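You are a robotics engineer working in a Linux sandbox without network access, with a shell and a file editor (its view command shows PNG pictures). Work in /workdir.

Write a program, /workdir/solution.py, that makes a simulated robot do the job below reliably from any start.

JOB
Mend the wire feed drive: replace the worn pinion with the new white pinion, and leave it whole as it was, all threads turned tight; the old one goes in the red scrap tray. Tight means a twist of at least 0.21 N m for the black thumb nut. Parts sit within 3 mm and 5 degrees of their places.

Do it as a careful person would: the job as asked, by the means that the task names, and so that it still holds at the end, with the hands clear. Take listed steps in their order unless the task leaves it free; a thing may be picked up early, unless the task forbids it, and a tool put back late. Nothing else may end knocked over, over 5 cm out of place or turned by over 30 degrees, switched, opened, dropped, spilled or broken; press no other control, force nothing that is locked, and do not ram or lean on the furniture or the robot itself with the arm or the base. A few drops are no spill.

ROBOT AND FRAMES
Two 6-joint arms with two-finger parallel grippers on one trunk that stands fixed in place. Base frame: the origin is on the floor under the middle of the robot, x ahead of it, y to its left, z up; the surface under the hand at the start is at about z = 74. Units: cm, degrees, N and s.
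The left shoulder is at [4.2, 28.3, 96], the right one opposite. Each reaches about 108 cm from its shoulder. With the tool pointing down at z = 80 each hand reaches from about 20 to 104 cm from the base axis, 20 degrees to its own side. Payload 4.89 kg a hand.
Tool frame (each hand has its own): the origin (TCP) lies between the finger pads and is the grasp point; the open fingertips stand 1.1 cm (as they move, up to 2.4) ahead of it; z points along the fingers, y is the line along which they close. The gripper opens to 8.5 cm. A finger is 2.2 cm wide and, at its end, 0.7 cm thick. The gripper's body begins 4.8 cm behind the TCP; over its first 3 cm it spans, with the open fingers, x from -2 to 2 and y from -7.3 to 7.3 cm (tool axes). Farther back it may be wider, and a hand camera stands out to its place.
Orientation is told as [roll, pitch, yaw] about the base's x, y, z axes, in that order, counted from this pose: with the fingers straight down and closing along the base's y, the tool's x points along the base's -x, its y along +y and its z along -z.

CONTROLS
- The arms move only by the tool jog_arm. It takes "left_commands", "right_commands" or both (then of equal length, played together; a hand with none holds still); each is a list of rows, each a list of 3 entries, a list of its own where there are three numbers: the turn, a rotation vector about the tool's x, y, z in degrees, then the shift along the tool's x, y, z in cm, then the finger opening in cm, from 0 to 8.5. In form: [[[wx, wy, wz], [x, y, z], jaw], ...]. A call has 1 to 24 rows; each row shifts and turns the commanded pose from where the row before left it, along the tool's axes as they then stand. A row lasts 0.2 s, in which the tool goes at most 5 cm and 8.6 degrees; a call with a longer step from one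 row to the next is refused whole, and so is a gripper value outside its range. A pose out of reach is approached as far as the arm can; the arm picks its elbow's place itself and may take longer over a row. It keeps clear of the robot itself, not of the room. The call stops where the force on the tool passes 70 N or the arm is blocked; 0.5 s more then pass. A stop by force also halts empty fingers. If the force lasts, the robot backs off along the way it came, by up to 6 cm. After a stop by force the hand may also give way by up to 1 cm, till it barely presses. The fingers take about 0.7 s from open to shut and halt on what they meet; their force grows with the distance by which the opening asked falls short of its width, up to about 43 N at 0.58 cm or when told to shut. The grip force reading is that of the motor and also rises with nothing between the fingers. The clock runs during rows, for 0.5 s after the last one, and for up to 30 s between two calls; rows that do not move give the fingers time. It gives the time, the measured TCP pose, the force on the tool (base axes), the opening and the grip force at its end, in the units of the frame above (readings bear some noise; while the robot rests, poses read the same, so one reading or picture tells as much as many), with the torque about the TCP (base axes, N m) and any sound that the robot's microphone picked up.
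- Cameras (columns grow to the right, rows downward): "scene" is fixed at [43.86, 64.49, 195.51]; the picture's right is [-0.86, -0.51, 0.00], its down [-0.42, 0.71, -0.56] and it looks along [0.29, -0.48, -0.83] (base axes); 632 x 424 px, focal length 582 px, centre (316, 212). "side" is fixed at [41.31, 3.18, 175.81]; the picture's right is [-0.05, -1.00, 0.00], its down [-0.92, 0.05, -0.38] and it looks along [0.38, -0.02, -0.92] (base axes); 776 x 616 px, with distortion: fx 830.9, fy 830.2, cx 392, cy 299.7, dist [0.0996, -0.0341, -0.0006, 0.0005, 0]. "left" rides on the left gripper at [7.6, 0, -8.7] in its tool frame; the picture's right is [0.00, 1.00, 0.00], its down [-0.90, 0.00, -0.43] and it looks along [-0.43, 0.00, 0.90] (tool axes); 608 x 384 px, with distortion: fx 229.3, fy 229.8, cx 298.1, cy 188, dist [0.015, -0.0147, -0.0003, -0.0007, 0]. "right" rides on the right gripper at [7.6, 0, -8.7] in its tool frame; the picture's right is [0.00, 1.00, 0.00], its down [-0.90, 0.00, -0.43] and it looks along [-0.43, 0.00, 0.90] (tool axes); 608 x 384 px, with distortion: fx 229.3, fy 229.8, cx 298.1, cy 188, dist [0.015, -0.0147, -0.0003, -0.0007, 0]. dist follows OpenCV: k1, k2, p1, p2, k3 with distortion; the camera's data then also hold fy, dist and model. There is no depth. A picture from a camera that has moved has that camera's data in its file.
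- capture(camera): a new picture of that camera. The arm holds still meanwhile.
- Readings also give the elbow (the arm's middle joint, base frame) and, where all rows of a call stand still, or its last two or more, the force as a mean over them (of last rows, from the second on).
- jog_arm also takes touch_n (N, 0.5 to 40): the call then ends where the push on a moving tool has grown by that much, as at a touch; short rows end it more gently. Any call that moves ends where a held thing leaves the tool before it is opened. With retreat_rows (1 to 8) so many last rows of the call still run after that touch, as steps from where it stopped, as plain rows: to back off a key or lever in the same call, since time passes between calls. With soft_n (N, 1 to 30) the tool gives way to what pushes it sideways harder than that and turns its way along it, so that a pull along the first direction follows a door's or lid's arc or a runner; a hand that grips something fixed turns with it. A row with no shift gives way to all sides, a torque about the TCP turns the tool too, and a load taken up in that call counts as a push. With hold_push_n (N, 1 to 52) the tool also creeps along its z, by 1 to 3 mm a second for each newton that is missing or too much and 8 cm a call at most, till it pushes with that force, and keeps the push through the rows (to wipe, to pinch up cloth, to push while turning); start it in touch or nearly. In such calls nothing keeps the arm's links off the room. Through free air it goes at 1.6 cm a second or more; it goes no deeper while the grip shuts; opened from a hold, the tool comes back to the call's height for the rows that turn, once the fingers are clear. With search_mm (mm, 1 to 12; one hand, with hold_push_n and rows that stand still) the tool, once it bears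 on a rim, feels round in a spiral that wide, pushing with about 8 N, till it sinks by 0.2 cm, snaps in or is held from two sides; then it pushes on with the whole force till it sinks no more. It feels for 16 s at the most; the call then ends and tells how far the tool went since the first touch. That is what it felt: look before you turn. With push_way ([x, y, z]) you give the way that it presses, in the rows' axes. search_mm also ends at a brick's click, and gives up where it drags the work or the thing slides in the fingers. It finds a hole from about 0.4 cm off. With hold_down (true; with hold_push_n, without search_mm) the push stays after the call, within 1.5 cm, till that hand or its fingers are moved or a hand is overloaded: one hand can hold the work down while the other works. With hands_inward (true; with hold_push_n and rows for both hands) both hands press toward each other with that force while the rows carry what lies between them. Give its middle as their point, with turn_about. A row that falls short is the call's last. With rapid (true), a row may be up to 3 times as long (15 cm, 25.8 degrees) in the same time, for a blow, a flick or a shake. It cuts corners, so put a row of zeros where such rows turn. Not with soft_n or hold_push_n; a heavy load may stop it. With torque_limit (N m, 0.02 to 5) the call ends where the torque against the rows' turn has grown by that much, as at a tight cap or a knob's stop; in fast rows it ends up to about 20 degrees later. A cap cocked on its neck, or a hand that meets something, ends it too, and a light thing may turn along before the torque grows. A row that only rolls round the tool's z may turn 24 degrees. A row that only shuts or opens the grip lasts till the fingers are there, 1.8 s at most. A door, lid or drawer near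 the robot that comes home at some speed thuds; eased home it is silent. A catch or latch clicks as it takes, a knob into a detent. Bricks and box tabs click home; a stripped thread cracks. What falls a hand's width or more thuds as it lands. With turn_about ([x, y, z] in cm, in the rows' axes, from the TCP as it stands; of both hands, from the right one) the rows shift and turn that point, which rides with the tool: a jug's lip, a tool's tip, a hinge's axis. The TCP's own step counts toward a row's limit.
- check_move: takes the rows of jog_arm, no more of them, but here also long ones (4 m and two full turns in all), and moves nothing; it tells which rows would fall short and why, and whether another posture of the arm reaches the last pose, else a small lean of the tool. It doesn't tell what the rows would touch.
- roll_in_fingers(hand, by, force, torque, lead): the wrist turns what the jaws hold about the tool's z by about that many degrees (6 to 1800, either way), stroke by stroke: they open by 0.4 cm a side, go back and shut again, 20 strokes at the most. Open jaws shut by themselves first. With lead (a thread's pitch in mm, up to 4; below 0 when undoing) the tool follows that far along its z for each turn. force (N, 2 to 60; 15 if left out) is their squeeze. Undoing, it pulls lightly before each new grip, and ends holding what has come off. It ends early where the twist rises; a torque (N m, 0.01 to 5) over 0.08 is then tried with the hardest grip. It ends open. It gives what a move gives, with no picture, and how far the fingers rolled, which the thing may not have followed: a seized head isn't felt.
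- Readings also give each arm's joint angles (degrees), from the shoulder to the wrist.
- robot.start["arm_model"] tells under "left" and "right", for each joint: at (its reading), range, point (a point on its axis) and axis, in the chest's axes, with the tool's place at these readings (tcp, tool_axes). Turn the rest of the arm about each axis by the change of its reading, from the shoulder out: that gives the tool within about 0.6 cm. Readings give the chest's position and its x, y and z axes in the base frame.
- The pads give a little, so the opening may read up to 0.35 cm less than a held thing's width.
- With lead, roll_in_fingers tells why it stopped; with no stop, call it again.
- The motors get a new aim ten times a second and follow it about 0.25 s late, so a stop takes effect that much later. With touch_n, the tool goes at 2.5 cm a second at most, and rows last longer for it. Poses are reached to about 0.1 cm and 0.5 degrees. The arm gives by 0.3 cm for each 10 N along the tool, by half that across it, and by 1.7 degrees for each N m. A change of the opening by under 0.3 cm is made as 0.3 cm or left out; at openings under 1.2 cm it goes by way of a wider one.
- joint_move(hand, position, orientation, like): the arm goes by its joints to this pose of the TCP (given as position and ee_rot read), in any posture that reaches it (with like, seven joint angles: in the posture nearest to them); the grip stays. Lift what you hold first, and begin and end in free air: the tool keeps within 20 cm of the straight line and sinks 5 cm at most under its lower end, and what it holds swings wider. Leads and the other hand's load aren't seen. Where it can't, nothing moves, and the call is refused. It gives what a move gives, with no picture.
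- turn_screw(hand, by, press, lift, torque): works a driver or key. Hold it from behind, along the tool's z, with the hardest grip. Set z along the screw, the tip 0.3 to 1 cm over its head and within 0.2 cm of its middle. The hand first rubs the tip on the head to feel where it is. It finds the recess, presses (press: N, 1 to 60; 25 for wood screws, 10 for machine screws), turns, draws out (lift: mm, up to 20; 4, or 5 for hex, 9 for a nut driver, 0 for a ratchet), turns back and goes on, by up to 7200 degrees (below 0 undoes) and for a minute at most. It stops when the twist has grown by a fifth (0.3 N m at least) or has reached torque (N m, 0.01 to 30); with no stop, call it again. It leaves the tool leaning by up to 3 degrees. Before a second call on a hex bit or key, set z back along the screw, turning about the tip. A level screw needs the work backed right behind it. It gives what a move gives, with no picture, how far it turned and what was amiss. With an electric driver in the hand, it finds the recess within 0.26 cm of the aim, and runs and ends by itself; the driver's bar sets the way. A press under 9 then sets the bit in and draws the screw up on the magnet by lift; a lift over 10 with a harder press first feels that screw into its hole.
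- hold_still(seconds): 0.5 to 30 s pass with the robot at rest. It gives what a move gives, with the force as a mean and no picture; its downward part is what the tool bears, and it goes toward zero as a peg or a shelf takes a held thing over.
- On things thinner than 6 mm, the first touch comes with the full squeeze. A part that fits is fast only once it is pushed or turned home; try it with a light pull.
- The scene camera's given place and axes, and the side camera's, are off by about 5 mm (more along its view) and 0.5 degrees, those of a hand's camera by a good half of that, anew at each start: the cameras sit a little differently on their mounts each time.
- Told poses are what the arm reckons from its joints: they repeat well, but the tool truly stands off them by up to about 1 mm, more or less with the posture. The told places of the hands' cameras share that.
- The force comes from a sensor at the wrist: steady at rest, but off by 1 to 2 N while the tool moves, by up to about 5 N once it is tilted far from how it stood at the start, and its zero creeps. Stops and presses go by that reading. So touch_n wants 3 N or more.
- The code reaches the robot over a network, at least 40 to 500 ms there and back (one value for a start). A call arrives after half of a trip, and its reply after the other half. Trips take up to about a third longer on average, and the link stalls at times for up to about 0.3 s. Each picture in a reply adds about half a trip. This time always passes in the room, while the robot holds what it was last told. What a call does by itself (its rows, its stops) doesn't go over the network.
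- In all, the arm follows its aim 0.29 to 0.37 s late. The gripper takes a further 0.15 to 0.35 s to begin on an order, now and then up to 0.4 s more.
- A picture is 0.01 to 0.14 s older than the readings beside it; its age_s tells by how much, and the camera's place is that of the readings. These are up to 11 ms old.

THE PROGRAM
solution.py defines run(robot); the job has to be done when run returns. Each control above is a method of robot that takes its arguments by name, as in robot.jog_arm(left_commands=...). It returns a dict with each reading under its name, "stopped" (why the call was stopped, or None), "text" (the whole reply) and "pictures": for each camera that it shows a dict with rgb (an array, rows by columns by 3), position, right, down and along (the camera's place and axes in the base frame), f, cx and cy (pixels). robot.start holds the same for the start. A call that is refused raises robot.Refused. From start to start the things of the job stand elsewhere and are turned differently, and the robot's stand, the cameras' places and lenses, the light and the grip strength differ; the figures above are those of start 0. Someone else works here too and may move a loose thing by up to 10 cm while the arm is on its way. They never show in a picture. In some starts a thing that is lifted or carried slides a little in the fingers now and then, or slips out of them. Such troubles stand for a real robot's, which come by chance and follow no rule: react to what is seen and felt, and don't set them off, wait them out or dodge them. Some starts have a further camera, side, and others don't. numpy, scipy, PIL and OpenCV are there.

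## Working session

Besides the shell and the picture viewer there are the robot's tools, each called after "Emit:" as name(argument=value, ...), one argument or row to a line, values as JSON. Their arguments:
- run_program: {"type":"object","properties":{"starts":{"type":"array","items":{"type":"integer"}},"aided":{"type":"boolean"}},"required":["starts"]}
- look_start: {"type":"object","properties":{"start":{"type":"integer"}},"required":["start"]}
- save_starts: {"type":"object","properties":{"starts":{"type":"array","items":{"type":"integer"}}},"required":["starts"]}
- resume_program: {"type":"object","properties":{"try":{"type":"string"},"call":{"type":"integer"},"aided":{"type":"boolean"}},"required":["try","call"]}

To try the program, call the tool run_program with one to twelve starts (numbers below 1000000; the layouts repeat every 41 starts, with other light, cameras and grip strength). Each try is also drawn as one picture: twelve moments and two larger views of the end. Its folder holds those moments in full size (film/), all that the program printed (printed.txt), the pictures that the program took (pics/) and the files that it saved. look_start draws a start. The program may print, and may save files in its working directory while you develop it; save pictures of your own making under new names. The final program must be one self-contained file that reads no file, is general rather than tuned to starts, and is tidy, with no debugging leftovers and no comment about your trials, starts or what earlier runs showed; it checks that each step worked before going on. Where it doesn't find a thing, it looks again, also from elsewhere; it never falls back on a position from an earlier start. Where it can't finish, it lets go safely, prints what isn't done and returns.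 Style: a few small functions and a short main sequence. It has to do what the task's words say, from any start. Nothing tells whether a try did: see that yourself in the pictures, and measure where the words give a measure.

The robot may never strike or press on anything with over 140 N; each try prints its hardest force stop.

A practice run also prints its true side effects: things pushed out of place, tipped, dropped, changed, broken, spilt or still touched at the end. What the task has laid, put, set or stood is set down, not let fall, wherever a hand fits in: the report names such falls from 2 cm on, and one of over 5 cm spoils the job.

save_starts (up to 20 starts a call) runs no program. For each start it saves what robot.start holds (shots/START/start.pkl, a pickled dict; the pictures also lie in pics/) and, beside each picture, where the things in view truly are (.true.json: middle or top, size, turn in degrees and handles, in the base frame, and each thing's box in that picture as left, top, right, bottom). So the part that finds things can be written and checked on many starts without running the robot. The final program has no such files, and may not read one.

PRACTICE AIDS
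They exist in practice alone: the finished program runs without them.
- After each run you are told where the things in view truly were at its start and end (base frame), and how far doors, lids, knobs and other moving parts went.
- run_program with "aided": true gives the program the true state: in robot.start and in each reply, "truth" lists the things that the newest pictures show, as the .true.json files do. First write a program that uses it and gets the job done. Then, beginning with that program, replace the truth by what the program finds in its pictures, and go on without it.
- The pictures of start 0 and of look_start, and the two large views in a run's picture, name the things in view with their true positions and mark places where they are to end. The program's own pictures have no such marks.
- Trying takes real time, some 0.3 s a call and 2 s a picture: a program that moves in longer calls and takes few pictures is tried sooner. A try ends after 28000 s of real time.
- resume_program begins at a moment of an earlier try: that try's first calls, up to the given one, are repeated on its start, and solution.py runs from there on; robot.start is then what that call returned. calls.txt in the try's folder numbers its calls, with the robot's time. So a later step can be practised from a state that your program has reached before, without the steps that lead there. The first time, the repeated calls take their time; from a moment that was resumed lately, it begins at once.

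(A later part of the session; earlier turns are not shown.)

```bash
cd /workdir && cat src/0_head.py src/a_eye.py src/b_things.py
```

```text
"""Mends the wire feed drive: strips it, scraps the worn pinion and builds it up with the white one.

Units are cm, degrees and N. Poses are 4 x 4 matrices, in the base frame unless told otherwise.
Things are found by their colour and then placed exactly by fitting their edges to a hand's picture.
"""
from dataclasses import dataclass, replace
from itertools import product
from typing import NamedTuple

import cv2
import numpy as np
from numpy.linalg import inv, norm
from scipy.ndimage import label, maximum_filter1d
from scipy.spatial.distance import cdist
from scipy.spatial.transform import Rotation

# ------------------------------------------------------------------ geometry

DOWN = np.diag([-1.0, 1.0, -1.0, 1.0])


def pose(x=0.0, y=0.0, z=0.0, roll=0.0, pitch=0.0, yaw=0.0):
    T = np.eye(4)
    T[:3, :3] = Rotation.from_euler("xyz", [roll, pitch, yaw], degrees=True).as_matrix()
    T[:3, 3] = x, y, z
    return T


def numbers(T):
    """The six numbers that pose() takes."""
    return np.r_[T[:3, 3], Rotation.from_matrix(T[:3, :3]).as_euler("xyz", degrees=True)]


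def apply(T, points):
    return np.asarray(points, float) @ T[:3, :3].T + T[:3, 3]


def apart(A, B):
    """The level distance between two poses."""
    return norm(A[:2, 3] - B[:2, 3])


def raised(T, z):
    """The pose, brought to height z."""
    return pose(z=z - T[2, 3]) @ T


def yaw_of(T):
    return np.degrees(np.arctan2(-T[0, 1], T[1, 1]))


def tilt_of(T):
    return np.degrees(np.arccos(np.clip(T[2, 2], -1, 1)))


class Piece(NamedTuple):
    """A shape is a list of upright discs and boxes; those without height are mere markings."""
    is_round: bool
    centre: np.ndarray
    half: np.ndarray
    teeth: float = 0.0      # by which 15 teeth stand out of a disc


def disc(r, z0, z1, x=0.0, y=0.0, teeth=0.0):
    return Piece(True, np.array([x, y, (z0 + z1) / 2]), np.array([r, r, (z1 - z0) / 2]), teeth)


def box(half_x, half_y, z0, z1, x=0.0, y=0.0):
    return Piece(False, np.array([x, y, (z0 + z1) / 2]), np.array([half_x, half_y, (z1 - z0) / 2]))


def solids(shape):
    return [piece for piece in shape if piece.half[2] > 0]


def entry(shape, origin, rays, margin):
    """Where each ray first enters the shape, in ray lengths (inf: never)."""
    is_round, centre, half, _ = (np.array(column)[:, None] for column in zip(*solids(shape)))
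    start, half = origin - centre, half + margin
    rays = np.where(np.abs(rays) < 1e-9, 1e-9, rays)
    near, far = ((-np.sign(rays) * half - start) / rays).max(2), ((np.sign(rays) * half - start) / rays).min(2)
    a, b = (rays[:, :2] ** 2).sum(1), start[:, 0, :2] @ rays[:, :2].T
    chord = np.sqrt(np.maximum(b * b - a * ((start[..., :2] ** 2).sum(2) - half[..., 0] ** 2), 0))
    near = np.where(is_round, np.maximum(near, (-b - chord) / a), near)
    far = np.where(is_round, np.minimum(far, (chord - b) / a), far)
    return np.where((near < far) & (near > 0), near, np.inf).min(0)


def depth(bodies, eye, rays, margin=0.0):
    """Where rays from the eye first meet one of the bodies. A body is a pair of shape and pose."""
    return np.min([entry(shape, apply(inv(T), eye), rays @ T[:3, :3], margin) for shape, T in bodies], axis=0)


def tops(bodies, points, margin=0.0):
    """The height of the highest body over or under each point (-inf: there is none)."""
    eye = points[0] + [0, 0, 1e4]
    return eye[2] + (points - eye)[:, 2] * depth(bodies, eye, points - eye, margin)


def edges(shape, eye=(99, 0, 0)):
    """Points on the shape's edges and outlines, with their tangents, for an eye in its frame."""
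    points, tangents, lines = [], [], []
    for is_round, centre, half, teeth in shape:
        up = half * [0, 0, 1]
        faces = [centre - up, centre + up] if half[2] else [centre]
        if is_round:
            a = np.linspace(0, 2 * np.pi, 90 if teeth else int(np.clip(half[0] * 32, 16, 64)), endpoint=False)
            ring = (half[0] + teeth * np.cos(7.5 * a[:, None]) ** 2) * np.c_[np.cos(a), np.sin(a), 0 * a]
            chords = np.roll(ring, 1, 0) - np.roll(ring, -1, 0)
            points += [face + ring for face in faces]
            tangents += [chords / norm(chords, axis=1)[:, None]] * len(faces)
            x, y, _ = eye - centre
            a = np.arctan2(y, x) + np.array([-1, 1]) * np.arccos(half[0] / max(half[0], np.hypot(x, y)))
            corners = half[0] * np.c_[np.cos(a), np.sin(a), 0 * a]
        else:
            corners = half * [[1, 1, 0], [1, -1, 0], [-1, -1, 0], [-1, 1, 0]]
            lines += [(face + corners[k], face + corners[k - 1]) for face in faces for k in range(4)]
        lines += [(faces[0] + corner, faces[1] + corner) for corner in corners if half[2]]
    starts, ends = np.transpose(lines, (1, 0, 2))
    lengths = norm(ends - starts, axis=1, keepdims=True)
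    counts = np.clip(lengths // 0.2, 2, 40)
    line, k = np.nonzero(np.arange(40) < counts)
    points.append(starts[line] + (ends - starts)[line] * (k[:, None] + 0.5) / counts[line])
    return np.vstack(points), np.vstack([*tangents, ((ends - starts) / lengths)[line]])


def rim(shape, T):
    """Points on the edges of the shape at T, without its teeth."""
    return apply(T, edges([piece._replace(teeth=0.0) for piece in shape])[0])


def bounds(shape, T):
    """The low and the high corner of the box round the shape at T."""
    points = rim(shape, T)
    return points.min(0), points.max(0)


def rested(shape, T, z):
    """The pose, raised or sunk until the shape's lowest point is at height z."""
    return pose(z=z - bounds(shape, T)[0][2]) @ T


def distance(shape, points):
    """How near the points come to the shape; below zero inside it."""
    nearest = np.inf
    for is_round, centre, half, _ in solids(shape):
        out = np.abs(points - centre)
        out = np.c_[norm(out[:, :2], axis=1), out[:, 2]] - half[1:] if is_round else out - half
        nearest = min(nearest, (norm(np.maximum(out, 0), axis=1) + np.minimum(out.max(1), 0)).min())
    return nearest


def gap(body, others):
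    """The least gap between a body and the others."""
    return min(distance(shape, apply(inv(T) @ U, np.vstack([other[0].centre, edges(solids(other))[0]])))
               for each in others for (shape, T), (other, U) in ((body, each), (each, body)))


def gripper(opening):
    """The fingers, the palm and the camera in the tool's frame, a little oversize."""
    tip = np.sqrt(5.715 ** 2 - (opening / 2 - 0.48) ** 2) - 3.35
    shape = [box(3.8, 3.8, -16, -6.6), box(2.2, 3.0, -12, -6.6, x=7.6)]
    for side in (-1, 1):
        shape += [box(1.15, 0.42, tip - 3.8, tip, y=side * (opening / 2 + 0.33)),
                  box(0.9, 0.5, tip - 4, tip - 0.7, y=side * (opening / 2 + 1.0)),
                  box(1.8, 1.0, -8, tip - 3.7, y=side * (opening / 2 + 1.05)),
                  box(1.6, 2.1, -8, tip - 4.7, y=side * (opening / 2 + 2.8))]
    return shape


# -------------------------------------------------------------------- seeing

MAT = np.array([64.0, 100.0, 84.0])


def colour_masks(rgb):
    """Which pixels show which colour, with the light's cast taken out by way of the green mat."""
    rgb = cv2.GaussianBlur(rgb, (0, 0), 0.9) + 1
    hue, sat, _ = cv2.split(cv2.cvtColor(rgb, cv2.COLOR_RGB2HSV))
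    green = rgb[(np.abs(hue - 145) < 45) & (sat > 0.18)]
    if len(green) > 2000:
        rgb = (rgb * MAT / MAT[1] / np.median(green / green[:, 1:2], axis=0)).astype(np.float32)
    hue, sat, value = cv2.split(cv2.cvtColor(rgb, cv2.COLOR_RGB2HSV))

    def tinted(middle, span, least):
        return (np.abs((hue - middle + 180) % 360 - 180) < span) & (sat > least)

    mat = tinted(154, 24, 0.22)
    lit = mat & (value > 30)
    light = cv2.blur(np.where(lit, value, 0.01 * np.median(value)), (61, 61)) / cv2.blur(np.where(lit, 1, 0.01), (61, 61))
    brown = tinted(23, 14, 0.3)
    return {"mat": mat, "red": tinted(-2, 14, 0.5), "brass": tinted(62, 29, 0.4), "brown": brown,
            "blue": tinted(222, 20, 0.35), "steel": (sat < 0.2) | brown,
            "black": ~mat & (sat < 0.35) & (value < 0.95 * light) | (value < 0.33 * light),
            "white": (sat < 0.2) & (value > 0.6 * light)}


def grain_of(rgb):
    """Which way an edge runs through each pixel, as a vector of twice its angle that is as long as it is clear."""
    doubled = ((cv2.Sobel(rgb, -1, 1, 0) + 1j * cv2.Sobel(rgb, -1, 0, 1)) ** 2).sum(2) / 64
    doubled /= np.maximum(np.abs(doubled), 3 * (rgb.mean(2) + 15))
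    return cv2.GaussianBlur(np.dstack([doubled.real, doubled.imag]), (0, 0), 0.7)


class View:
    """One picture of a hand's camera, with the hand that stands in it."""

    def __init__(self, picture, tool, opening, correction):
        self.rgb = picture["rgb"].astype(np.float32)
        self.size = np.array(self.rgb.shape[1::-1])
        self.colours, self.grain = colour_masks(self.rgb), grain_of(self.rgb)
        self.lens = np.array([[picture["f"], 0, picture["cx"]],
                              [0, picture.get("fy", picture["f"]), picture["cy"]], [0, 0, 1]])
        self.distortion = np.array(picture.get("dist", np.zeros(5)), float)
        told = np.eye(4)
        told[:3] = np.c_[picture["right"], picture["down"], picture["along"], picture["position"]]
        self.correction, self.camera = correction, told @ correction
        self.eye = self.camera[:3, 3]
        self.hand = (gripper(opening), tool)

    def project(self, points):
        seen = apply(inv(self.camera), points)
        x, y = (seen[:, :2] / np.maximum(seen[:, 2:], 1e-3)).T
        k1, k2, p1, p2, k3 = self.distortion
        r2 = np.minimum(x * x + y * y, 3.0)
        k = 1 + r2 * (k1 + r2 * (k2 + r2 * k3))
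        x, y = x * k + 2 * p1 * x * y + p2 * (r2 + 2 * x * x), y * k + p1 * (r2 + 2 * y * y) + 2 * p2 * x * y
        return np.c_[x, y, np.ones(len(x))] @ self.lens[:2].T

    def rays(self, pixels):
        flat = cv2.undistortPoints(np.asarray(pixels, float).reshape(-1, 1, 2), self.lens, self.distortion)[:, 0]
        return np.c_[flat, np.ones(len(flat))] @ self.camera[:3, :3].T

    def shows(self, points, bodies, margin=-0.02):
        """Which of the points lie in the picture, hidden neither by the hand nor by the bodies."""
        pixels = self.project(points)
        inside = ((pixels > 6) & (pixels < self.size - 6)).all(1)
        return inside & (depth([self.hand, *bodies], self.eye, points - self.eye, margin) > 0.999)

    def sample(self, image, points):
        x, y = np.clip(self.project(points).round(), 0, self.size - 1).astype(int).T
        return image[y, x]

    def patches(self, colour, z, bridge=0.3):
        """The patches of a colour as rectangles at height z: (pose with y along its length, length, width)."""
        size = max(1, int(bridge * self.lens[0, 0] / (self.eye[2] - z))) | 1
        mask = cv2.morphologyEx(self.colours[colour].astype(np.uint8), cv2.MORPH_OPEN, np.ones((3, 3)))
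        mask = cv2.morphologyEx(mask, cv2.MORPH_CLOSE, cv2.getStructuringElement(cv2.MORPH_ELLIPSE, (size, size)))
        for outline in cv2.findContours(mask, cv2.RETR_CCOMP, cv2.CHAIN_APPROX_NONE)[0]:
            rays = self.rays(outline)
            if cv2.contourArea(outline, True) < -20 and rays[:, 2].max() < -0.2:
                flat = self.eye[:2] + rays[:, :2] * (z - self.eye[2]) / rays[:, 2:]
                (x, y), sides, angle = cv2.minAreaRect(flat.astype(np.float32))
                yield pose(x, y, z, yaw=angle - 90 * (sides[0] > sides[1])), max(sides), min(sides)

    def outline(self, shape, T, others):
        """The shape's visible edge points, their pixels, their normals there, and the length that each stands for."""
        points, tangents = edges(shape, apply(inv(T), self.eye))
        pixels = self.project(apply(T, points))
        along = self.project(apply(T, points + 0.01 * tangents)) - pixels
        keep = self.shows(apply(T, points), [(shape, T), *others]) & (norm(along, axis=1) > 0.01)
        points, pixels, along = points[keep], pixels[keep], along[keep]
        crowd = np.exp(-cdist(pixels, pixels, "sqeuclidean") / 4).sum(1)
        return points, pixels, along[:, ::-1] * [1, -1] / norm(along, axis=1)[:, None], 1 / crowd

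    def discount(self, bodies):
        """Wipes the edges of things that are known, so that nothing else is seen in them."""
        for shape, T in bodies:
            _, pixels, normals, _ = self.outline(shape, T, bodies)
            for pixel, along in zip(pixels, 4 * normals[:, ::-1] * [1, -1]):
                cv2.line(self.grain, (pixel - along).round().astype(int), (pixel + along).round().astype(int), (0, 0), 2)

    def support(self, shape, T, others, shifts):
        """How much of the shape's outline lies along edges in the picture, for each level shift of it."""
        points, pixels, normals, lengths = self.outline(shape, T, others)
        if not len(points):
            return np.zeros(len(shifts))
        slopes = [self.project(apply(T, points) + step) - self.project(apply(T, points) - step) for step in np.eye(3)[:2]]
        at = (pixels + np.tensordot(shifts / 2, slopes, 1)).astype(np.float32)
        doubled = (normals @ [1, 1j]) ** 2
        wanted = np.c_[doubled.real, doubled.imag] * lengths[:, None]
        return np.tensordot(cv2.remap(self.grain, at, None, cv2.INTER_LINEAR), wanted) - 0.2 * lengths.sum()

    def match(self, pixels, normals, reach):
        """Where the picture has an edge along each normal, in pixels from the given one, and how clearly (0 to 1)."""
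        offsets = np.arange(-reach - 1, reach + 1.01, 0.5)
        at = (pixels[:, None] + offsets[:, None] * normals[:, None]).astype(np.float32)
        colour = cv2.remap(self.rgb, at, None, cv2.INTER_CUBIC, borderMode=cv2.BORDER_REPLICATE)
        step = norm(colour[:, 2:] - colour[:, :-2], axis=2)
        peak = (step[:, 1:-1] >= step[:, :-2]) & (step[:, 1:-1] > step[:, 2:])
        best = (peak * np.sqrt(step[:, 1:-1]) * np.exp(-(offsets[2:-2] / (1.2 * reach)) ** 2)).argmax(1)
        rows = np.arange(len(best))
        a, b, c = (step[rows, best + k] for k in range(3))
        clarity = peak[rows, best] * b / np.sqrt(colour[rows, best + 2].mean(1).clip(0) + 15) / 2
        return offsets[2 + best] + 0.25 * np.clip((a - c) / (a - 2 * b + c - 1e-6), -1, 1), np.minimum(clarity, 1) ** 2


def best_shifted(views, shape, poses):
    """Of these poses, each shifted about on a level grid, the one that the views support best, after its support."""
    shifts = np.mgrid[-2:2.1:0.2, -2:2.1:0.2].reshape(2, -1).T
    supports = np.array([sum(view.support(shape, T, [], shifts) for view in views) for T in poses])
    k, shift = np.unravel_index(supports.argmax(), supports.shape)
    return supports.max(), pose(*shifts[shift]) @ poses[k]


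def fit(views, shape, start, spread, reaches, others=()):
    """Fits a shape's edges to the views; gives its pose, the camera's correction, and the length found and sought.

    spread tells how far off the start may be: six numbers for the pose (base axes), then six for the camera.
    reaches tells, round by round, how many pixels far an edge is looked for.
    """
    spread = np.r_[spread, np.zeros(12 - len(spread))]
    free, x = np.flatnonzero(spread), np.zeros(12)
    pivot = pose(*apply(start, shape[0].centre))

    def moved(x):
        return pivot @ pose(*x[:6]) @ inv(pivot) @ start

    def placed(view, x):
        return view.camera @ inv(view.camera @ pose(*x[6:])) @ moved(x)

    for reach in reaches:
        normal, pull = np.diag(spread[free] ** -2.0), -x[free] / spread[free] ** 2
        found = sought = 0.0
        for view in views:
            points, pixels, normals, lengths = view.outline(shape, placed(view, x), others)
            if len(points):
                miss, clarity = view.match(pixels, normals, reach)
                nudged = [view.project(apply(placed(view, x + 1e-4 * np.eye(12)[k]), points)) for k in free]
                slopes = ((nudged - pixels) * normals).sum(2) / 1e-4
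                weight = 2 * lengths * clarity / (1 + (miss / (0.35 * reach)) ** 2) / reach ** 2
                normal, pull = normal + (slopes * weight) @ slopes.T, pull + slopes @ (weight * miss)
                found, sought = found + lengths @ (clarity * np.exp(-(miss / 1.2) ** 2)), sought + lengths.sum()
        x[free] += np.linalg.solve(normal, pull)
    return moved(x), pose(*x[6:]), found, sought

# ---------------------------------------------------------------- the things

# The drive's frame lies on the table under the pinion's shaft, with x toward the motor.
PLATE = [box(6.73, 9.7, 0, 7.07, x=2.17)]
FRAME = PLATE + [piece for s in (-1, 1) for piece in (
    disc(1.51, 7.8, 9.11, 6.72, 3.81 * s), box(0.83, 0.83, 7, 9.39, 2.07, 8.14 * s),
    disc(0.49, 7.09, 7.09, -3.61, 8.83 * s), disc(0.49, 7.09, 7.09, 8.03, 8.83 * s))]
FITTINGS = [disc(0.33, 7, 9.9), box(1.1, 1.0, 7, 8, x=3.45), box(0.55, 0.32, 8, 9.9, x=3.45), box(4.2, 2.7, 0, 6, x=13)] + [
    piece for s in (-1, 1) for piece in (
        disc(1.7, 7, 7.85, y=3.2 * s), disc(0.62, 7, 10.3, y=3.2 * s), disc(0.36, 7, 12.8, y=3.2 * s),
        disc(1.5, 7, 9, 6.72, 3.81 * s), box(0.6, 2.0, 7, 7.7, 6.72, 5.9 * s), disc(0.55, 7.7, 8.2, 6.72, 7.2 * s), box(0.3, 1.85, 8.1, 8.7, 2.07, 7.95 * s))]
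CARD = [box(10, 24, 0, 6, x=8.5), box(9, 24, 6, 28, x=10.5)]     # room for the instruction card, from its foot on
TRAY = [box(5, 7, 0, 0.4)] + [piece for s in (-1, 1) for piece in (box(0.15, 7, 0, 3, x=4.85 * s), box(5, 0.15, 0, 3, y=6.85 * s))]
TRAY_LABEL = [box(0.3, 3.5, 0.8, 2.2, x=-5)]
TABLE = 74.0
PLATE_TOP, BAR_TOP, TRAY_FLOOR = 7.05, 11.4, 0.4
LOW, CLEAR = 4.5, 13.8      # over the table: above all loose parts, and above all of the drive
TRAVEL = 17.5               # over the table: the tool's height on its way
ROUND = tuple(range(0, 360, 30))


@dataclass(eq=False)
class Part:
    """A loose part. Its frame lies in its underside, on the axis of its bore."""
    name: str
    colour: str
    shape: list
    seat: np.ndarray            # its place in the drive's frame
    grip: np.ndarray            # the tool's pose in its frame
    width: float                # between the fingers
    turns: tuple                # about its axis, that leave it as it is
    rests: tuple                # roll and pitch with which it can lie if it is not upright
    pose: np.ndarray = None     # where it was last known to be
    settled: bool = True        # in its place as it should be
    misses: tuple = ()          # the tool's poses in the tries that failed since it was last lifted

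    @property
    def body(self):
        return self.shape, self.pose


def make_parts():
    """The drive's parts in the order in which they come off, and the new pinion."""
    nut = Part("thumb nut", "black", [disc(1.38, 0.5, 1.6), disc(0.9, 0, 0.5), disc(0.41, 1.6, 1.6), disc(0.41, 0, 0)],
               pose(z=BAR_TOP), pose(z=2.62) @ DOWN, 2.7, ROUND, ((0, 90), (0, 180)))
    bar = Part("bearing bar", "red", [box(1.5, 5.2, 0, 1), *[disc(0.46, z, z, y=y) for z in (0, 1) for y in (-3.2, 3.2)]],
               pose(z=10.4), pose(z=2.52, yaw=90) @ DOWN, 3.0, (0, 180), ((0, -90),))
    roller = Part("feed roller", "steel", [disc(1.96, 0, 1.42), disc(1.16, 1.42, 2.43), disc(0.72, 2.43, 2.43), disc(0.72, 0, 0),
                                           disc(1.45, 1.42, 1.42), disc(1.73, 1.42, 1.42), disc(1.96, 0.6, 0.6), disc(1.96, 0.82, 0.82)],
                  pose(z=7.9), pose(z=3.88, yaw=90) @ DOWN, 2.28, ROUND, ((0, 90), (0, 128), (0, 180)))
    guide = Part("wire guide", "brass", [box(1.14, 0.9, 0, 2.33), box(0.59, 0.89, 0, 1.0, x=-1.73),
                                         box(0.68, 0.43, 2.33, 2.33), box(0.68, 0.43, 0, 0)],
                 pose(3.45, 0, 8.0), pose(z=3.0) @ DOWN, 1.82, (0,), ((90, 0), (-90, 0), (0, 90), (0, -90), (0, -132), (0, 180)))
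    cap = Part("cap", "blue", [disc(0.91, 0, 1.23), disc(0.4, 0, 0)],
               pose(z=9.0), pose(z=2.52, yaw=90) @ DOWN, 1.88, ROUND, ((0, 90), (0, 180)))
    worn = Part("worn pinion", "brown", [disc(1.42, 0, 0.8), disc(0.92, 0.8, 1.9), disc(0.42, 1.9, 1.9), disc(0.42, 0, 0)],
                pose(z=7.1), pose(z=3.32, yaw=90) @ DOWN, 1.85, ROUND, ((0, 90), (0, 114), (0, 180)))
    new = replace(worn, name="white pinion", colour="white", shape=[disc(1.42, 0, 0.8, teeth=0.25), *worn.shape[1:]],
                  seat=pose(z=7.1, yaw=15), grip=pose(z=3.32, yaw=75) @ DOWN, turns=tuple(range(0, 360, 24)), settled=False)

    def pair(part):
        return [replace(part, name=f"{side} {part.name}", seat=pose(y=y) @ part.seat)
                for side, y in (("right", -3.2), ("left", 3.2))]

    return [*pair(nut), bar, *pair(roller), guide, cap, worn], new


class Bench:
    """What is known of the table: the poses of the things on it, and the bare places."""

    def __init__(self, parts):
        self.parts, self.places = parts, []
        self.drive = self.card = self.tray = None

    @property
    def table(self):
        return TABLE if self.drive is None else self.drive[2, 3]

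    def bodies(self, but=None):
        """All that can hide something or be run into."""
        fixed = [(FRAME + FITTINGS, self.drive), (CARD, self.card), (TRAY + TRAY_LABEL, self.tray)]
        return [(shape, T) for shape, T in fixed + [p.body for p in self.parts if p is not but] if T is not None]

    def on_table(self, part):
        return part.pose is not None and part.pose[2, 3] < self.table + PLATE_TOP - 2

    def near_drive(self, T, margin):
        return distance(PLATE, apply(inv(self.drive), [T[:3, 3]]) * [1, 1, 0]) <= margin

    def over_tray(self, T):
        return self.tray is not None and (np.abs(apply(inv(self.tray), T[:3, 3])[:2]) < (4.7, 6.7)).all()

    def over_seat(self, part):
        """How far up its post the part sits (inf: it is not on its post)."""
        seat = self.drive @ part.seat
        turned = min(abs(yaw_of(inv(seat) @ part.pose @ pose(yaw=turn))) for turn in part.turns) * (len(part.turns) < 3)
        on_post = apart(seat, part.pose) < 0.3 and tilt_of(part.pose) < 5 and turned < 5
        return abs((part.pose - seat)[2, 3]) if on_post else np.inf


def whole_drive(parts):
    """The shape that the assembled drive shows from above."""
    shown = [p for p in parts if p.colour in ("black", "red", "brass")]
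    return FRAME + [piece._replace(centre=apply(p.seat, piece.centre)) for p in shown for piece in p.shape]
```

```bash
cd /workdir && cat src/c_arm.py src/d_find.py
```

```text
# ------------------------------------------------------------------- the arm

class Trouble(Exception):
    """A step went wrong; a fresh look and another try may mend it."""


class OutOfReach(Trouble):
    """This hand cannot see or take a part; the other one may."""


def hand_pose(x, y, z, yaw=0.0, pitch=0.0, roll=0.0):
    return pose(x, y, z, roll, pitch, yaw) @ DOWN


def between(A, B, length, angle=8):
    """The tool's poses on its way from A to B, no further apart than this length and angle."""
    a, b = numbers(A @ DOWN), numbers(B @ DOWN)
    count = max(norm((b - a)[:3]) / length, norm((b - a)[3:]) / angle, 1)
    return [pose(*each) @ DOWN for each in np.linspace(a, b, int(np.ceil(count)) + 1)]


class Arm:
    def __init__(self, robot, side):
        self.robot, self.side, self.outward = robot, side, 1 if side == "left" else -1
        self.other = None
        self.correction = np.eye(4)     # from the camera's told place to its true one
        self.part = self.hold = None    # what the fingers carry, and its pose in the tool's frame
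        self.least_width = 0.0          # below which they have lost it
        self.sounds = []
        self.read(robot.start)
        self.home, self.jaw = self.tool, self.width

    def read(self, reply):
        self.tool = pose(*reply[f"{self.side}_position"], *reply[f"{self.side}_ee_rot"]) @ DOWN
        self.width = reply[f"{self.side}_grip_width"]
        self.twist = reply[f"{self.side}_wrist_torque"][2]
        self.stopped = reply.get("stopped") or ""
        self.sounds.append(reply.get("heard") or "")
        self.reply = reply  #DEV

    def ask(self, control, **arguments):
        try:
            return control(**arguments)
        except self.robot.Refused as refusal:
            raise Trouble(f"the robot refused: {refusal}")

    def steps(self, goals, length, angle=8):
        """The steps that lead by way of these poses, each a pose in the tool's frame."""
        way = [self.tool]
        for goal in goals:
            way += between(way[-1], goal, length, angle)[1:]
        return [inv(A) @ B for A, B in zip(way, way[1:])]

    def commands(self, steps):
        turns = Rotation.from_matrix([step[:3, :3] for step in steps]).as_rotvec(degrees=True)
        jaw = float(min(self.jaw, 8.5))
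        return {f"{self.side}_commands": [[turn.tolist(), step[:3, 3].tolist(), jaw] for turn, step in zip(turns, steps)]}

    def reaches(self, goal):
        text = self.ask(self.robot.check_move, **self.commands(self.steps([goal], 30, 60)))["text"]
        if "fall short" in text: note("unreachable", numbers(goal @ DOWN), text[:150])  #DEV
        return "fall short" not in text

    def play(self, steps, **options):
        """Plays steps and tells whether they were stopped."""
        for first in range(0, len(steps), 24):
            self.read(self.ask(self.robot.jog_arm, **self.commands(steps[first:first + 24]), **options))
            trace(self, options)  #DEV
            if self.part and (self.width < self.least_width or "left the tool" in self.stopped):
                raise Trouble(f"the {self.forget_part().name} slipped from the fingers")
            if self.stopped:
                return True
        return False

    def forget_part(self):
        part, self.part = self.part, None
        part.pose = self.tool @ self.hold
        return part

    def move(self, *goals, within=0.4):
        """Goes through free air by way of the given poses, and eases into the last."""
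        for way in (goals, goals[-1:]):
            *steps, last = self.steps(way, 2.5 if self.part else 4.0)
            most = pose(*0.6 * numbers(last))
            if self.play([*steps, most, inv(most) @ last, np.eye(4)]):
                break
            if norm((self.tool - goals[-1])[:3, 3]) < within:
                return
        raise Trouble(f"the {self.side} hand did not get to {goals[-1][:3, 3].round()}")

    def feel(self, goal, force):
        """Goes slowly toward a pose until it meets that force. Tells whether it did."""
        return self.play(self.steps([goal], 0.3), touch_n=force)

    def spin(self, degrees, sink=0.0, per_row=24.0, **options):
        """Rolls clockwise as seen from above while it sinks. Gives the degrees rolled."""
        rows, before = max(1, int(np.ceil(abs(degrees) / per_row))), yaw_of(self.tool)
        self.play([pose(z=sink / rows, yaw=degrees / rows)] * rows, **options)
        return before - yaw_of(self.tool)

    def grip(self, opening):
        self.jaw = opening
        self.play([np.eye(4)])

    def travel(self, goal, z, within=0.4):
        """Goes to a pose, and on the way keeps at height z or over it."""
        rise = [raised(self.tool, z)] if self.tool[2, 3] < z - 0.3 else []
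        self.move(*rise, *([raised(goal, z)] if goal[2, 3] < z else []), goal, within=within)

    def look_from(self, goal, z):
        self.jaw = 8.5
        self.travel(goal, z, within=np.inf)
        picture = self.ask(self.robot.capture, camera=self.side)["pictures"][self.side]
        keep_view(self, picture)  #DEV
        return View(picture, self.tool, self.width, self.correction)


# ------------------------------------------------------------------- finding

FINGERTIPS = 2.38   # shut, ahead of the tool's origin
SEARCH = [(-12, 0), (2, 17), (2, -17), (-24, 16), (-24, -16), (-10, 36), (-10, -34), (8, 0)]


def survey(arm, bench, places):
    """Wide views of the table from these places, one after the other."""
    for x, y in places:
        yield arm.look_from(hand_pose(x, y, bench.table + 32, pitch=-15), bench.table + TRAVEL)


def drive_in(view, shape):
    """The drive's pose if the view shows it, going by its red bar."""
    guesses = [raised(T, TABLE) @ pose(yaw=turn) for T, length, width in view.patches("red", TABLE + BAR_TOP, 3.5)
               if 8.5 < length < 12.5 and width < 6.5 for turn in (0, 180)]
    fits = [fit([view], shape, T, (1, 1, 0.5, 0, 0, 10), (9, 7, 5, 4, 3, 2, 2)) for T in guesses]
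    fits = [(found, T) for T, _, found, sought in fits if found > max(0.35 * sought, 25)]
    note("drive_in", [(round(a), numbers(T)) for a, T in fits])  #DEV
    return max(fits, key=lambda pair: pair[0])[1] if fits else None


def tray_in(view, table):
    """The tray's pose if the view shows it whole."""
    for T, length, width in view.patches("red", table + 3, 1.0):
        corners = apply(T, [[-5, -7, 0], [-5, 7, 0], [5, -7, 0], [5, 7, 0]])
        if 12.5 < length < 17.5 and 8.5 < width < 13 and view.shows(corners, []).all():
            return fit([view], TRAY, raised(T, table), (1, 1, 0, 0, 0, 8), (9, 6, 4, 3, 2))[0]
    return None


def card_in(views, drive):
    """The pose of the instruction card's foot: the stretch behind the drive along which the mat is cut off."""
    poses = drive @ np.array([pose(x, y, yaw=yaw) for x, y, yaw in product(range(14, 31), range(-20, 21, 2), range(-24, 25, 3))])

    def bare(x, ys):
        return sum(view.sample(view.colours["mat"], poses[:, :3] @ [x, y, 0, 1]) * 1 for view, y in product(views, ys))

    along, beside = range(-20, 21, 2), (-26, -24, -22, 22, 24, 26)
    return poses[np.argmax(bare(-1, along) - bare(1, along) + bare(1, beside))]


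def views_round(arm, T, yaws):
    x, y, z = T[:3, 3]
    return [arm.look_from(hand_pose(x, y + 2.5 * (-1) ** k, z + TRAVEL + 0.5, yaw), z + TRAVEL) for k, yaw in enumerate(yaws)]


def calibrate(arm, views, shape, T):
    """Learns from views all round a thing both where it is and where the camera sits on the hand."""
    spread = (1, 1, 0, 0, 0, 3, 0.3, 0.3, 0.3, 0.4, 0.4, 0.4)
    start = np.mean([best_shifted([view], shape, [T])[1] for view in views], axis=0)
    T, correction, found, sought = fit(views, shape, start, spread, (16, 16, 12, 12, 9, 9, 7, 5, 4, 3, 2, 2, 2))
    note("calibrate", numbers(T), numbers(correction), found, sought)  #DEV
    if found <= 0.45 * sought:
        raise Trouble(f"the {arm.side} camera's views do not agree")
    arm.correction = views[0].correction @ correction
    return T


def find_drive(arm, bench):
    """Finds the drive by eye and its height by touch."""
    shape = whole_drive(bench.parts)
    for view in survey(arm, bench, [(66, 12), (66, 32), (66, -8), (54, 12), (76, 22)]):
        T = drive_in(view, shape)
        if T is not None:
            break
    else:
        raise Trouble("the drive was not found")
    views = views_round(arm, raised(T, TABLE), (-135, -45, 45, 130))
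    T = calibrate(arm, views, shape, raised(T, TABLE))
    tips_on_bar = T @ hand_pose(0, 0, BAR_TOP + FINGERTIPS, 90)
    arm.grip(0.0)
    arm.travel(pose(z=2) @ tips_on_bar, TABLE + TRAVEL)
    if not arm.feel(pose(z=-2) @ tips_on_bar, 4):
        raise Trouble("the drive was not felt where it was seen")
    bench.drive = calibrate(arm, views, shape, pose(z=(arm.tool - tips_on_bar)[2, 3]) @ T)
    bench.card = card_in(views, bench.drive)
    arm.move(raised(arm.tool, bench.table + TRAVEL))
    for part in bench.parts:
        if part.settled:
            part.pose = bench.drive @ part.seat
    return True


def find_tray(arm, bench):
    """Finds the tray. The first time, the hand also learns from it where its camera sits."""
    x, y = (bench.drive @ pose(0, 30 * arm.outward) if bench.tray is None else bench.tray)[:2, 3]
    for view in survey(arm, bench, [(x - 8, y), (x - 8, y - 15), (x - 8, y + 15), (x - 20, y)]):
        T = tray_in(view, bench.table)
        note("tray", None if T is None else numbers(T))  #DEV
        if T is not None:
            bench.tray = calibrate(arm, views_round(arm, T, (-120, -40, 40, 120)), TRAY, T) if bench.tray is None else T
            return True
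    raise Trouble("the tray was not found")


def find_bare_places(arm, bench):
    """Notes where the mat in front of the drive is bare."""
    view = arm.look_from(bench.drive @ hand_pose(-16, 0, TRAVEL + 8), bench.table + TRAVEL)
    patch = np.mgrid[-3:3.1:0.3, -3:3.1:0.3, 0:1].reshape(3, -1).T
    places = [bench.drive @ pose(x, y) for x in range(-28, -13, 2) for y in range(-24, 33, 2)]
    bench.places = [T for T in places
                    if view.sample(view.colours["mat"], apply(T, patch)).min() > 0.5 and view.shows(apply(T, patch), []).all()]


def spots(view, bench, part):
    """Places 3 cm apart, on the table or the plate, where the view shows the part's colour on nothing that is known."""
    grid = np.mgrid[-45:25:0.25, -60:60:0.25, 1:2]
    ground = grid.reshape(3, -1).T
    on_plate = (np.abs(ground - PLATE[0].centre) < PLATE[0].half).all(1)
    points = apply(bench.drive, ground + np.outer(on_plate, [0, 0, PLATE_TOP]))
    seen = view.sample(view.colours[part.colour], points)
    seen[seen] = view.shows(points[seen], bench.bodies(but=part), 0.5)
    lumps = label((seen & ~on_plate).reshape(grid.shape[1:]))[0].ravel()
    seen &= on_plate | (np.bincount(lumps)[lumps] < 1200)
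    cells, counts = np.unique(np.c_[3 * np.round(points[:, :2] / 3), on_plate][seen], axis=0, return_counts=True)
    return {(x, y, bench.table + PLATE_TOP * high + TRAY_FLOOR * bench.over_tray(pose(x, y))) for x, y, high in cells[counts > 7]}


def lying_poses(part):
    """For each way in which the part can lie on a level floor: its poses, with its middle over the origin."""
    span = norm(np.subtract(*bounds(part.shape, np.eye(4))))
    for roll, pitch in ((0, 0), *part.rests):
        T = pose(roll=roll, pitch=pitch)
        low, high = bounds(part.shape, T)
        if pitch % 180 or len(part.turns) < 3:
            yaws = np.arange(0, 360, 50 / span)
        else:
            yaws = range(0, 24, 4) if part.shape[0].teeth else [0]
        yield [pose(yaw=yaw) @ pose(*-(low + high)[:2] / 2, -low[2]) @ T for yaw in yaws]


def leaning_poses(part, T):
    """Poses near T that a part may take where it leans on something."""
    middle, floor = pose(*apply(T, part.shape[0].centre)), bounds(part.shape, T)[0][2]
    return [rested(part.shape, middle @ pose(roll=roll, pitch=pitch) @ inv(middle) @ T, floor + rise)
            for roll, pitch, rise in product(range(-30, 31, 15), range(-30, 31, 15), (0, 0.8))]


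def can_lie(bench, part, T):
    """Whether the part would neither float at T nor stick in something."""
    others = bench.bodies(but=part)
    ground = max(bench.table, *tops(others, apply(T, [part.shape[0].centre]), 0.5))
    return bounds(part.shape, T)[0][2] < ground + 1.3 and gap((part.shape, T), others) > -0.5


def guesses(views, bench, part, near):
    """The likeliest poses of the part near a place, each with its spread and the trust that it deserves."""
    turn = 10 * (part.turns != ROUND)
    yield bench.drive @ part.seat, (0.1, 0.1, 0.5, 0, 0, turn), 1.3
    places = [pose(*spot) for spot in set().union(*[spots(view, bench, part) for view in views])]
    ranked = [best_shifted(views, part.shape, place @ np.array(poses))
              for place, poses in product(places, lying_poses(part)) if apart(place, near) < 8]
    tried = []
    for _, T in sorted(ranked, key=lambda pair: -pair[0]):
        if len(tried) < 8 and all(norm(T - other) > 0.6 for other in tried) and can_lie(bench, part, T):
            tried.append(T)
            yield T, (0.3, 0.3, 0.03, 0, 0, 10 * (tilt_of(T) % 180 > 1) or turn), 1.0
            if gap((part.shape, T), bench.bodies(but=part)) < 0.3:
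                _, T = best_shifted(views, part.shape, leaning_poses(part, T))
                if can_lie(bench, part, T):
                    yield T, (0.3, 0.3, 0.3, 8, 8, 8), 0.85


def colours_seen(view, part, T, others):
    """Whether the part's colour is seen, for each pixel that it would cover at T, and for each pixel round those."""
    corners = view.project(apply(T, edges(part.shape)[0]))
    low, high = np.clip([corners.min(0) - 8, corners.max(0) + 8], 0, view.size - 1).astype(int)
    pixels = np.mgrid[low[0]:high[0] + 1, low[1]:high[1] + 1].reshape(2, -1).T
    rays = view.rays(pixels)
    rest = depth([view.hand, *others], view.eye, rays)
    inner, outer = (depth([(part.shape, T)], view.eye, rays, margin) < rest for margin in (0, 0.6))
    coloured = view.colours[part.colour][pixels[:, 1], pixels[:, 0]]
    return coloured[inner], coloured[outer & ~inner]


def rate(views, bench, part, start, spread, trust):
    """Fits the part to the views. Gives a score, above zero if it is believable, and the pose."""
    others = bench.bodies(but=part)
    T, _, found, sought = fit(views, part.shape, start, spread, (5, 4, 3, 2, 2), others)
    if sought < 15:
        return 0.0, T
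    inner, outer = (np.concatenate([[0], *each]) for each in zip(*[colours_seen(view, part, T, others) for view in views]))
    support = sum(view.support(part.shape, T, others, np.zeros((1, 2)))[0] for view in views)
    score = found + support - 0.5 * sought + 0.6 * np.sqrt(len(inner)) * (inner.mean() - outer.mean())
    RANKS.append((score * trust, found / sought, support, inner.mean(), T, outer.mean(), sought))  #DEV
    return score * trust * (inner.mean() > 0.4), T


def part_in(views, bench, part, near):
    """The part's pose if the views show it near a place."""
    RANKS.clear()  #DEV
    for view in views:
        view.discount(bench.bodies(but=part))
    score, T = max((rate(views, bench, part, *guess) for guess in guesses(views, bench, part, near)), key=lambda pair: pair[0])
    show_ranks(RANKS, bench, part); RANKS.clear()  #DEV
    return T if score > 0 else None


def leads(arm, bench, part):
    """Where to look closely for a part: where it was last, then where wide views show its colour, on the table first."""
    last, places = bench.drive if part.pose is None else part.pose, []
    if part.pose is not None:
        yield last
    for x, y in SEARCH:
        view = arm.look_from(bench.drive @ hand_pose(x, arm.outward * y, TRAVEL + 8), bench.table + TRAVEL)
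        places = sorted(places + [pose(*spot) for spot in spots(view, bench, part)], key=lambda T: apart(T, last))
        yield from (T for T in places if T[2, 3] < bench.table + 1)
    yield from places


def close_views(arm, bench, part, T):
    """Views from both sides of a place, low where there is room; after a miss, from elsewhere than before."""
    back = max(apply(inv(bench.card), T[:3, 3])[0] + 7, 0) + 3 * (len(part.misses) % 3)
    stands = [hand_pose(T[0, 3] - back, T[1, 3] + side, bench.table + 10) for side in (5, -5)]
    if any(bench.near_drive(T, 9) or not arm.reaches(T) for T in stands):
        stands = [raised(T, bench.table + TRAVEL) for T in stands]
    return [arm.look_from(stands[0], bench.table + TRAVEL), arm.look_from(stands[1], stands[1][2, 3])]


def inspect(arm, bench, part, near):
    """Looks closely for a part near a place, and for neighbours that have moved. Tells whether it is there."""
    views = close_views(arm, bench, part, near)
    for other in bench.parts:
        if other is not part and bench.on_table(other) and apart(other.pose, near) < 10:
            if rate(views, bench, other, other.pose, (0.3, 0.3, 0.03), 1.0)[0] <= 0:
                note("forgotten", other.name)  #DEV
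                other.pose = None
    T = part_in(views, bench, part, near)
    if T is None:
        return False
    part.pose = T
    for other in bench.parts:
        if other.pose is None and bench.on_table(part):
            other.pose = part_in(views, bench, other, T)
            if other.pose is not None: note("also", other.name, numbers(inv(bench.drive) @ other.pose))  #DEV
    return True


def find(arm, bench, part):
    """Finds where a part is and how it lies. After four misses it looks everywhere else instead."""
    looked = [part.pose] if len(part.misses) % 5 == 4 and part.pose is not None else []
    for lead in leads(arm, bench, part):
        if all(apart(lead, T) > 5 for T in looked):
            looked.append(lead)
            if inspect(arm, bench, part, lead) and (apart(part.pose, lead) < 4 or inspect(arm, bench, part, part.pose)):
                note("found", part.name, numbers(inv(bench.drive) @ part.pose), "tilt", round(tilt_of(part.pose)))  #DEV
                return
    part.misses += (arm.tool,)
    raise OutOfReach(f"the {arm.side} hand did not find the {part.name}")
```

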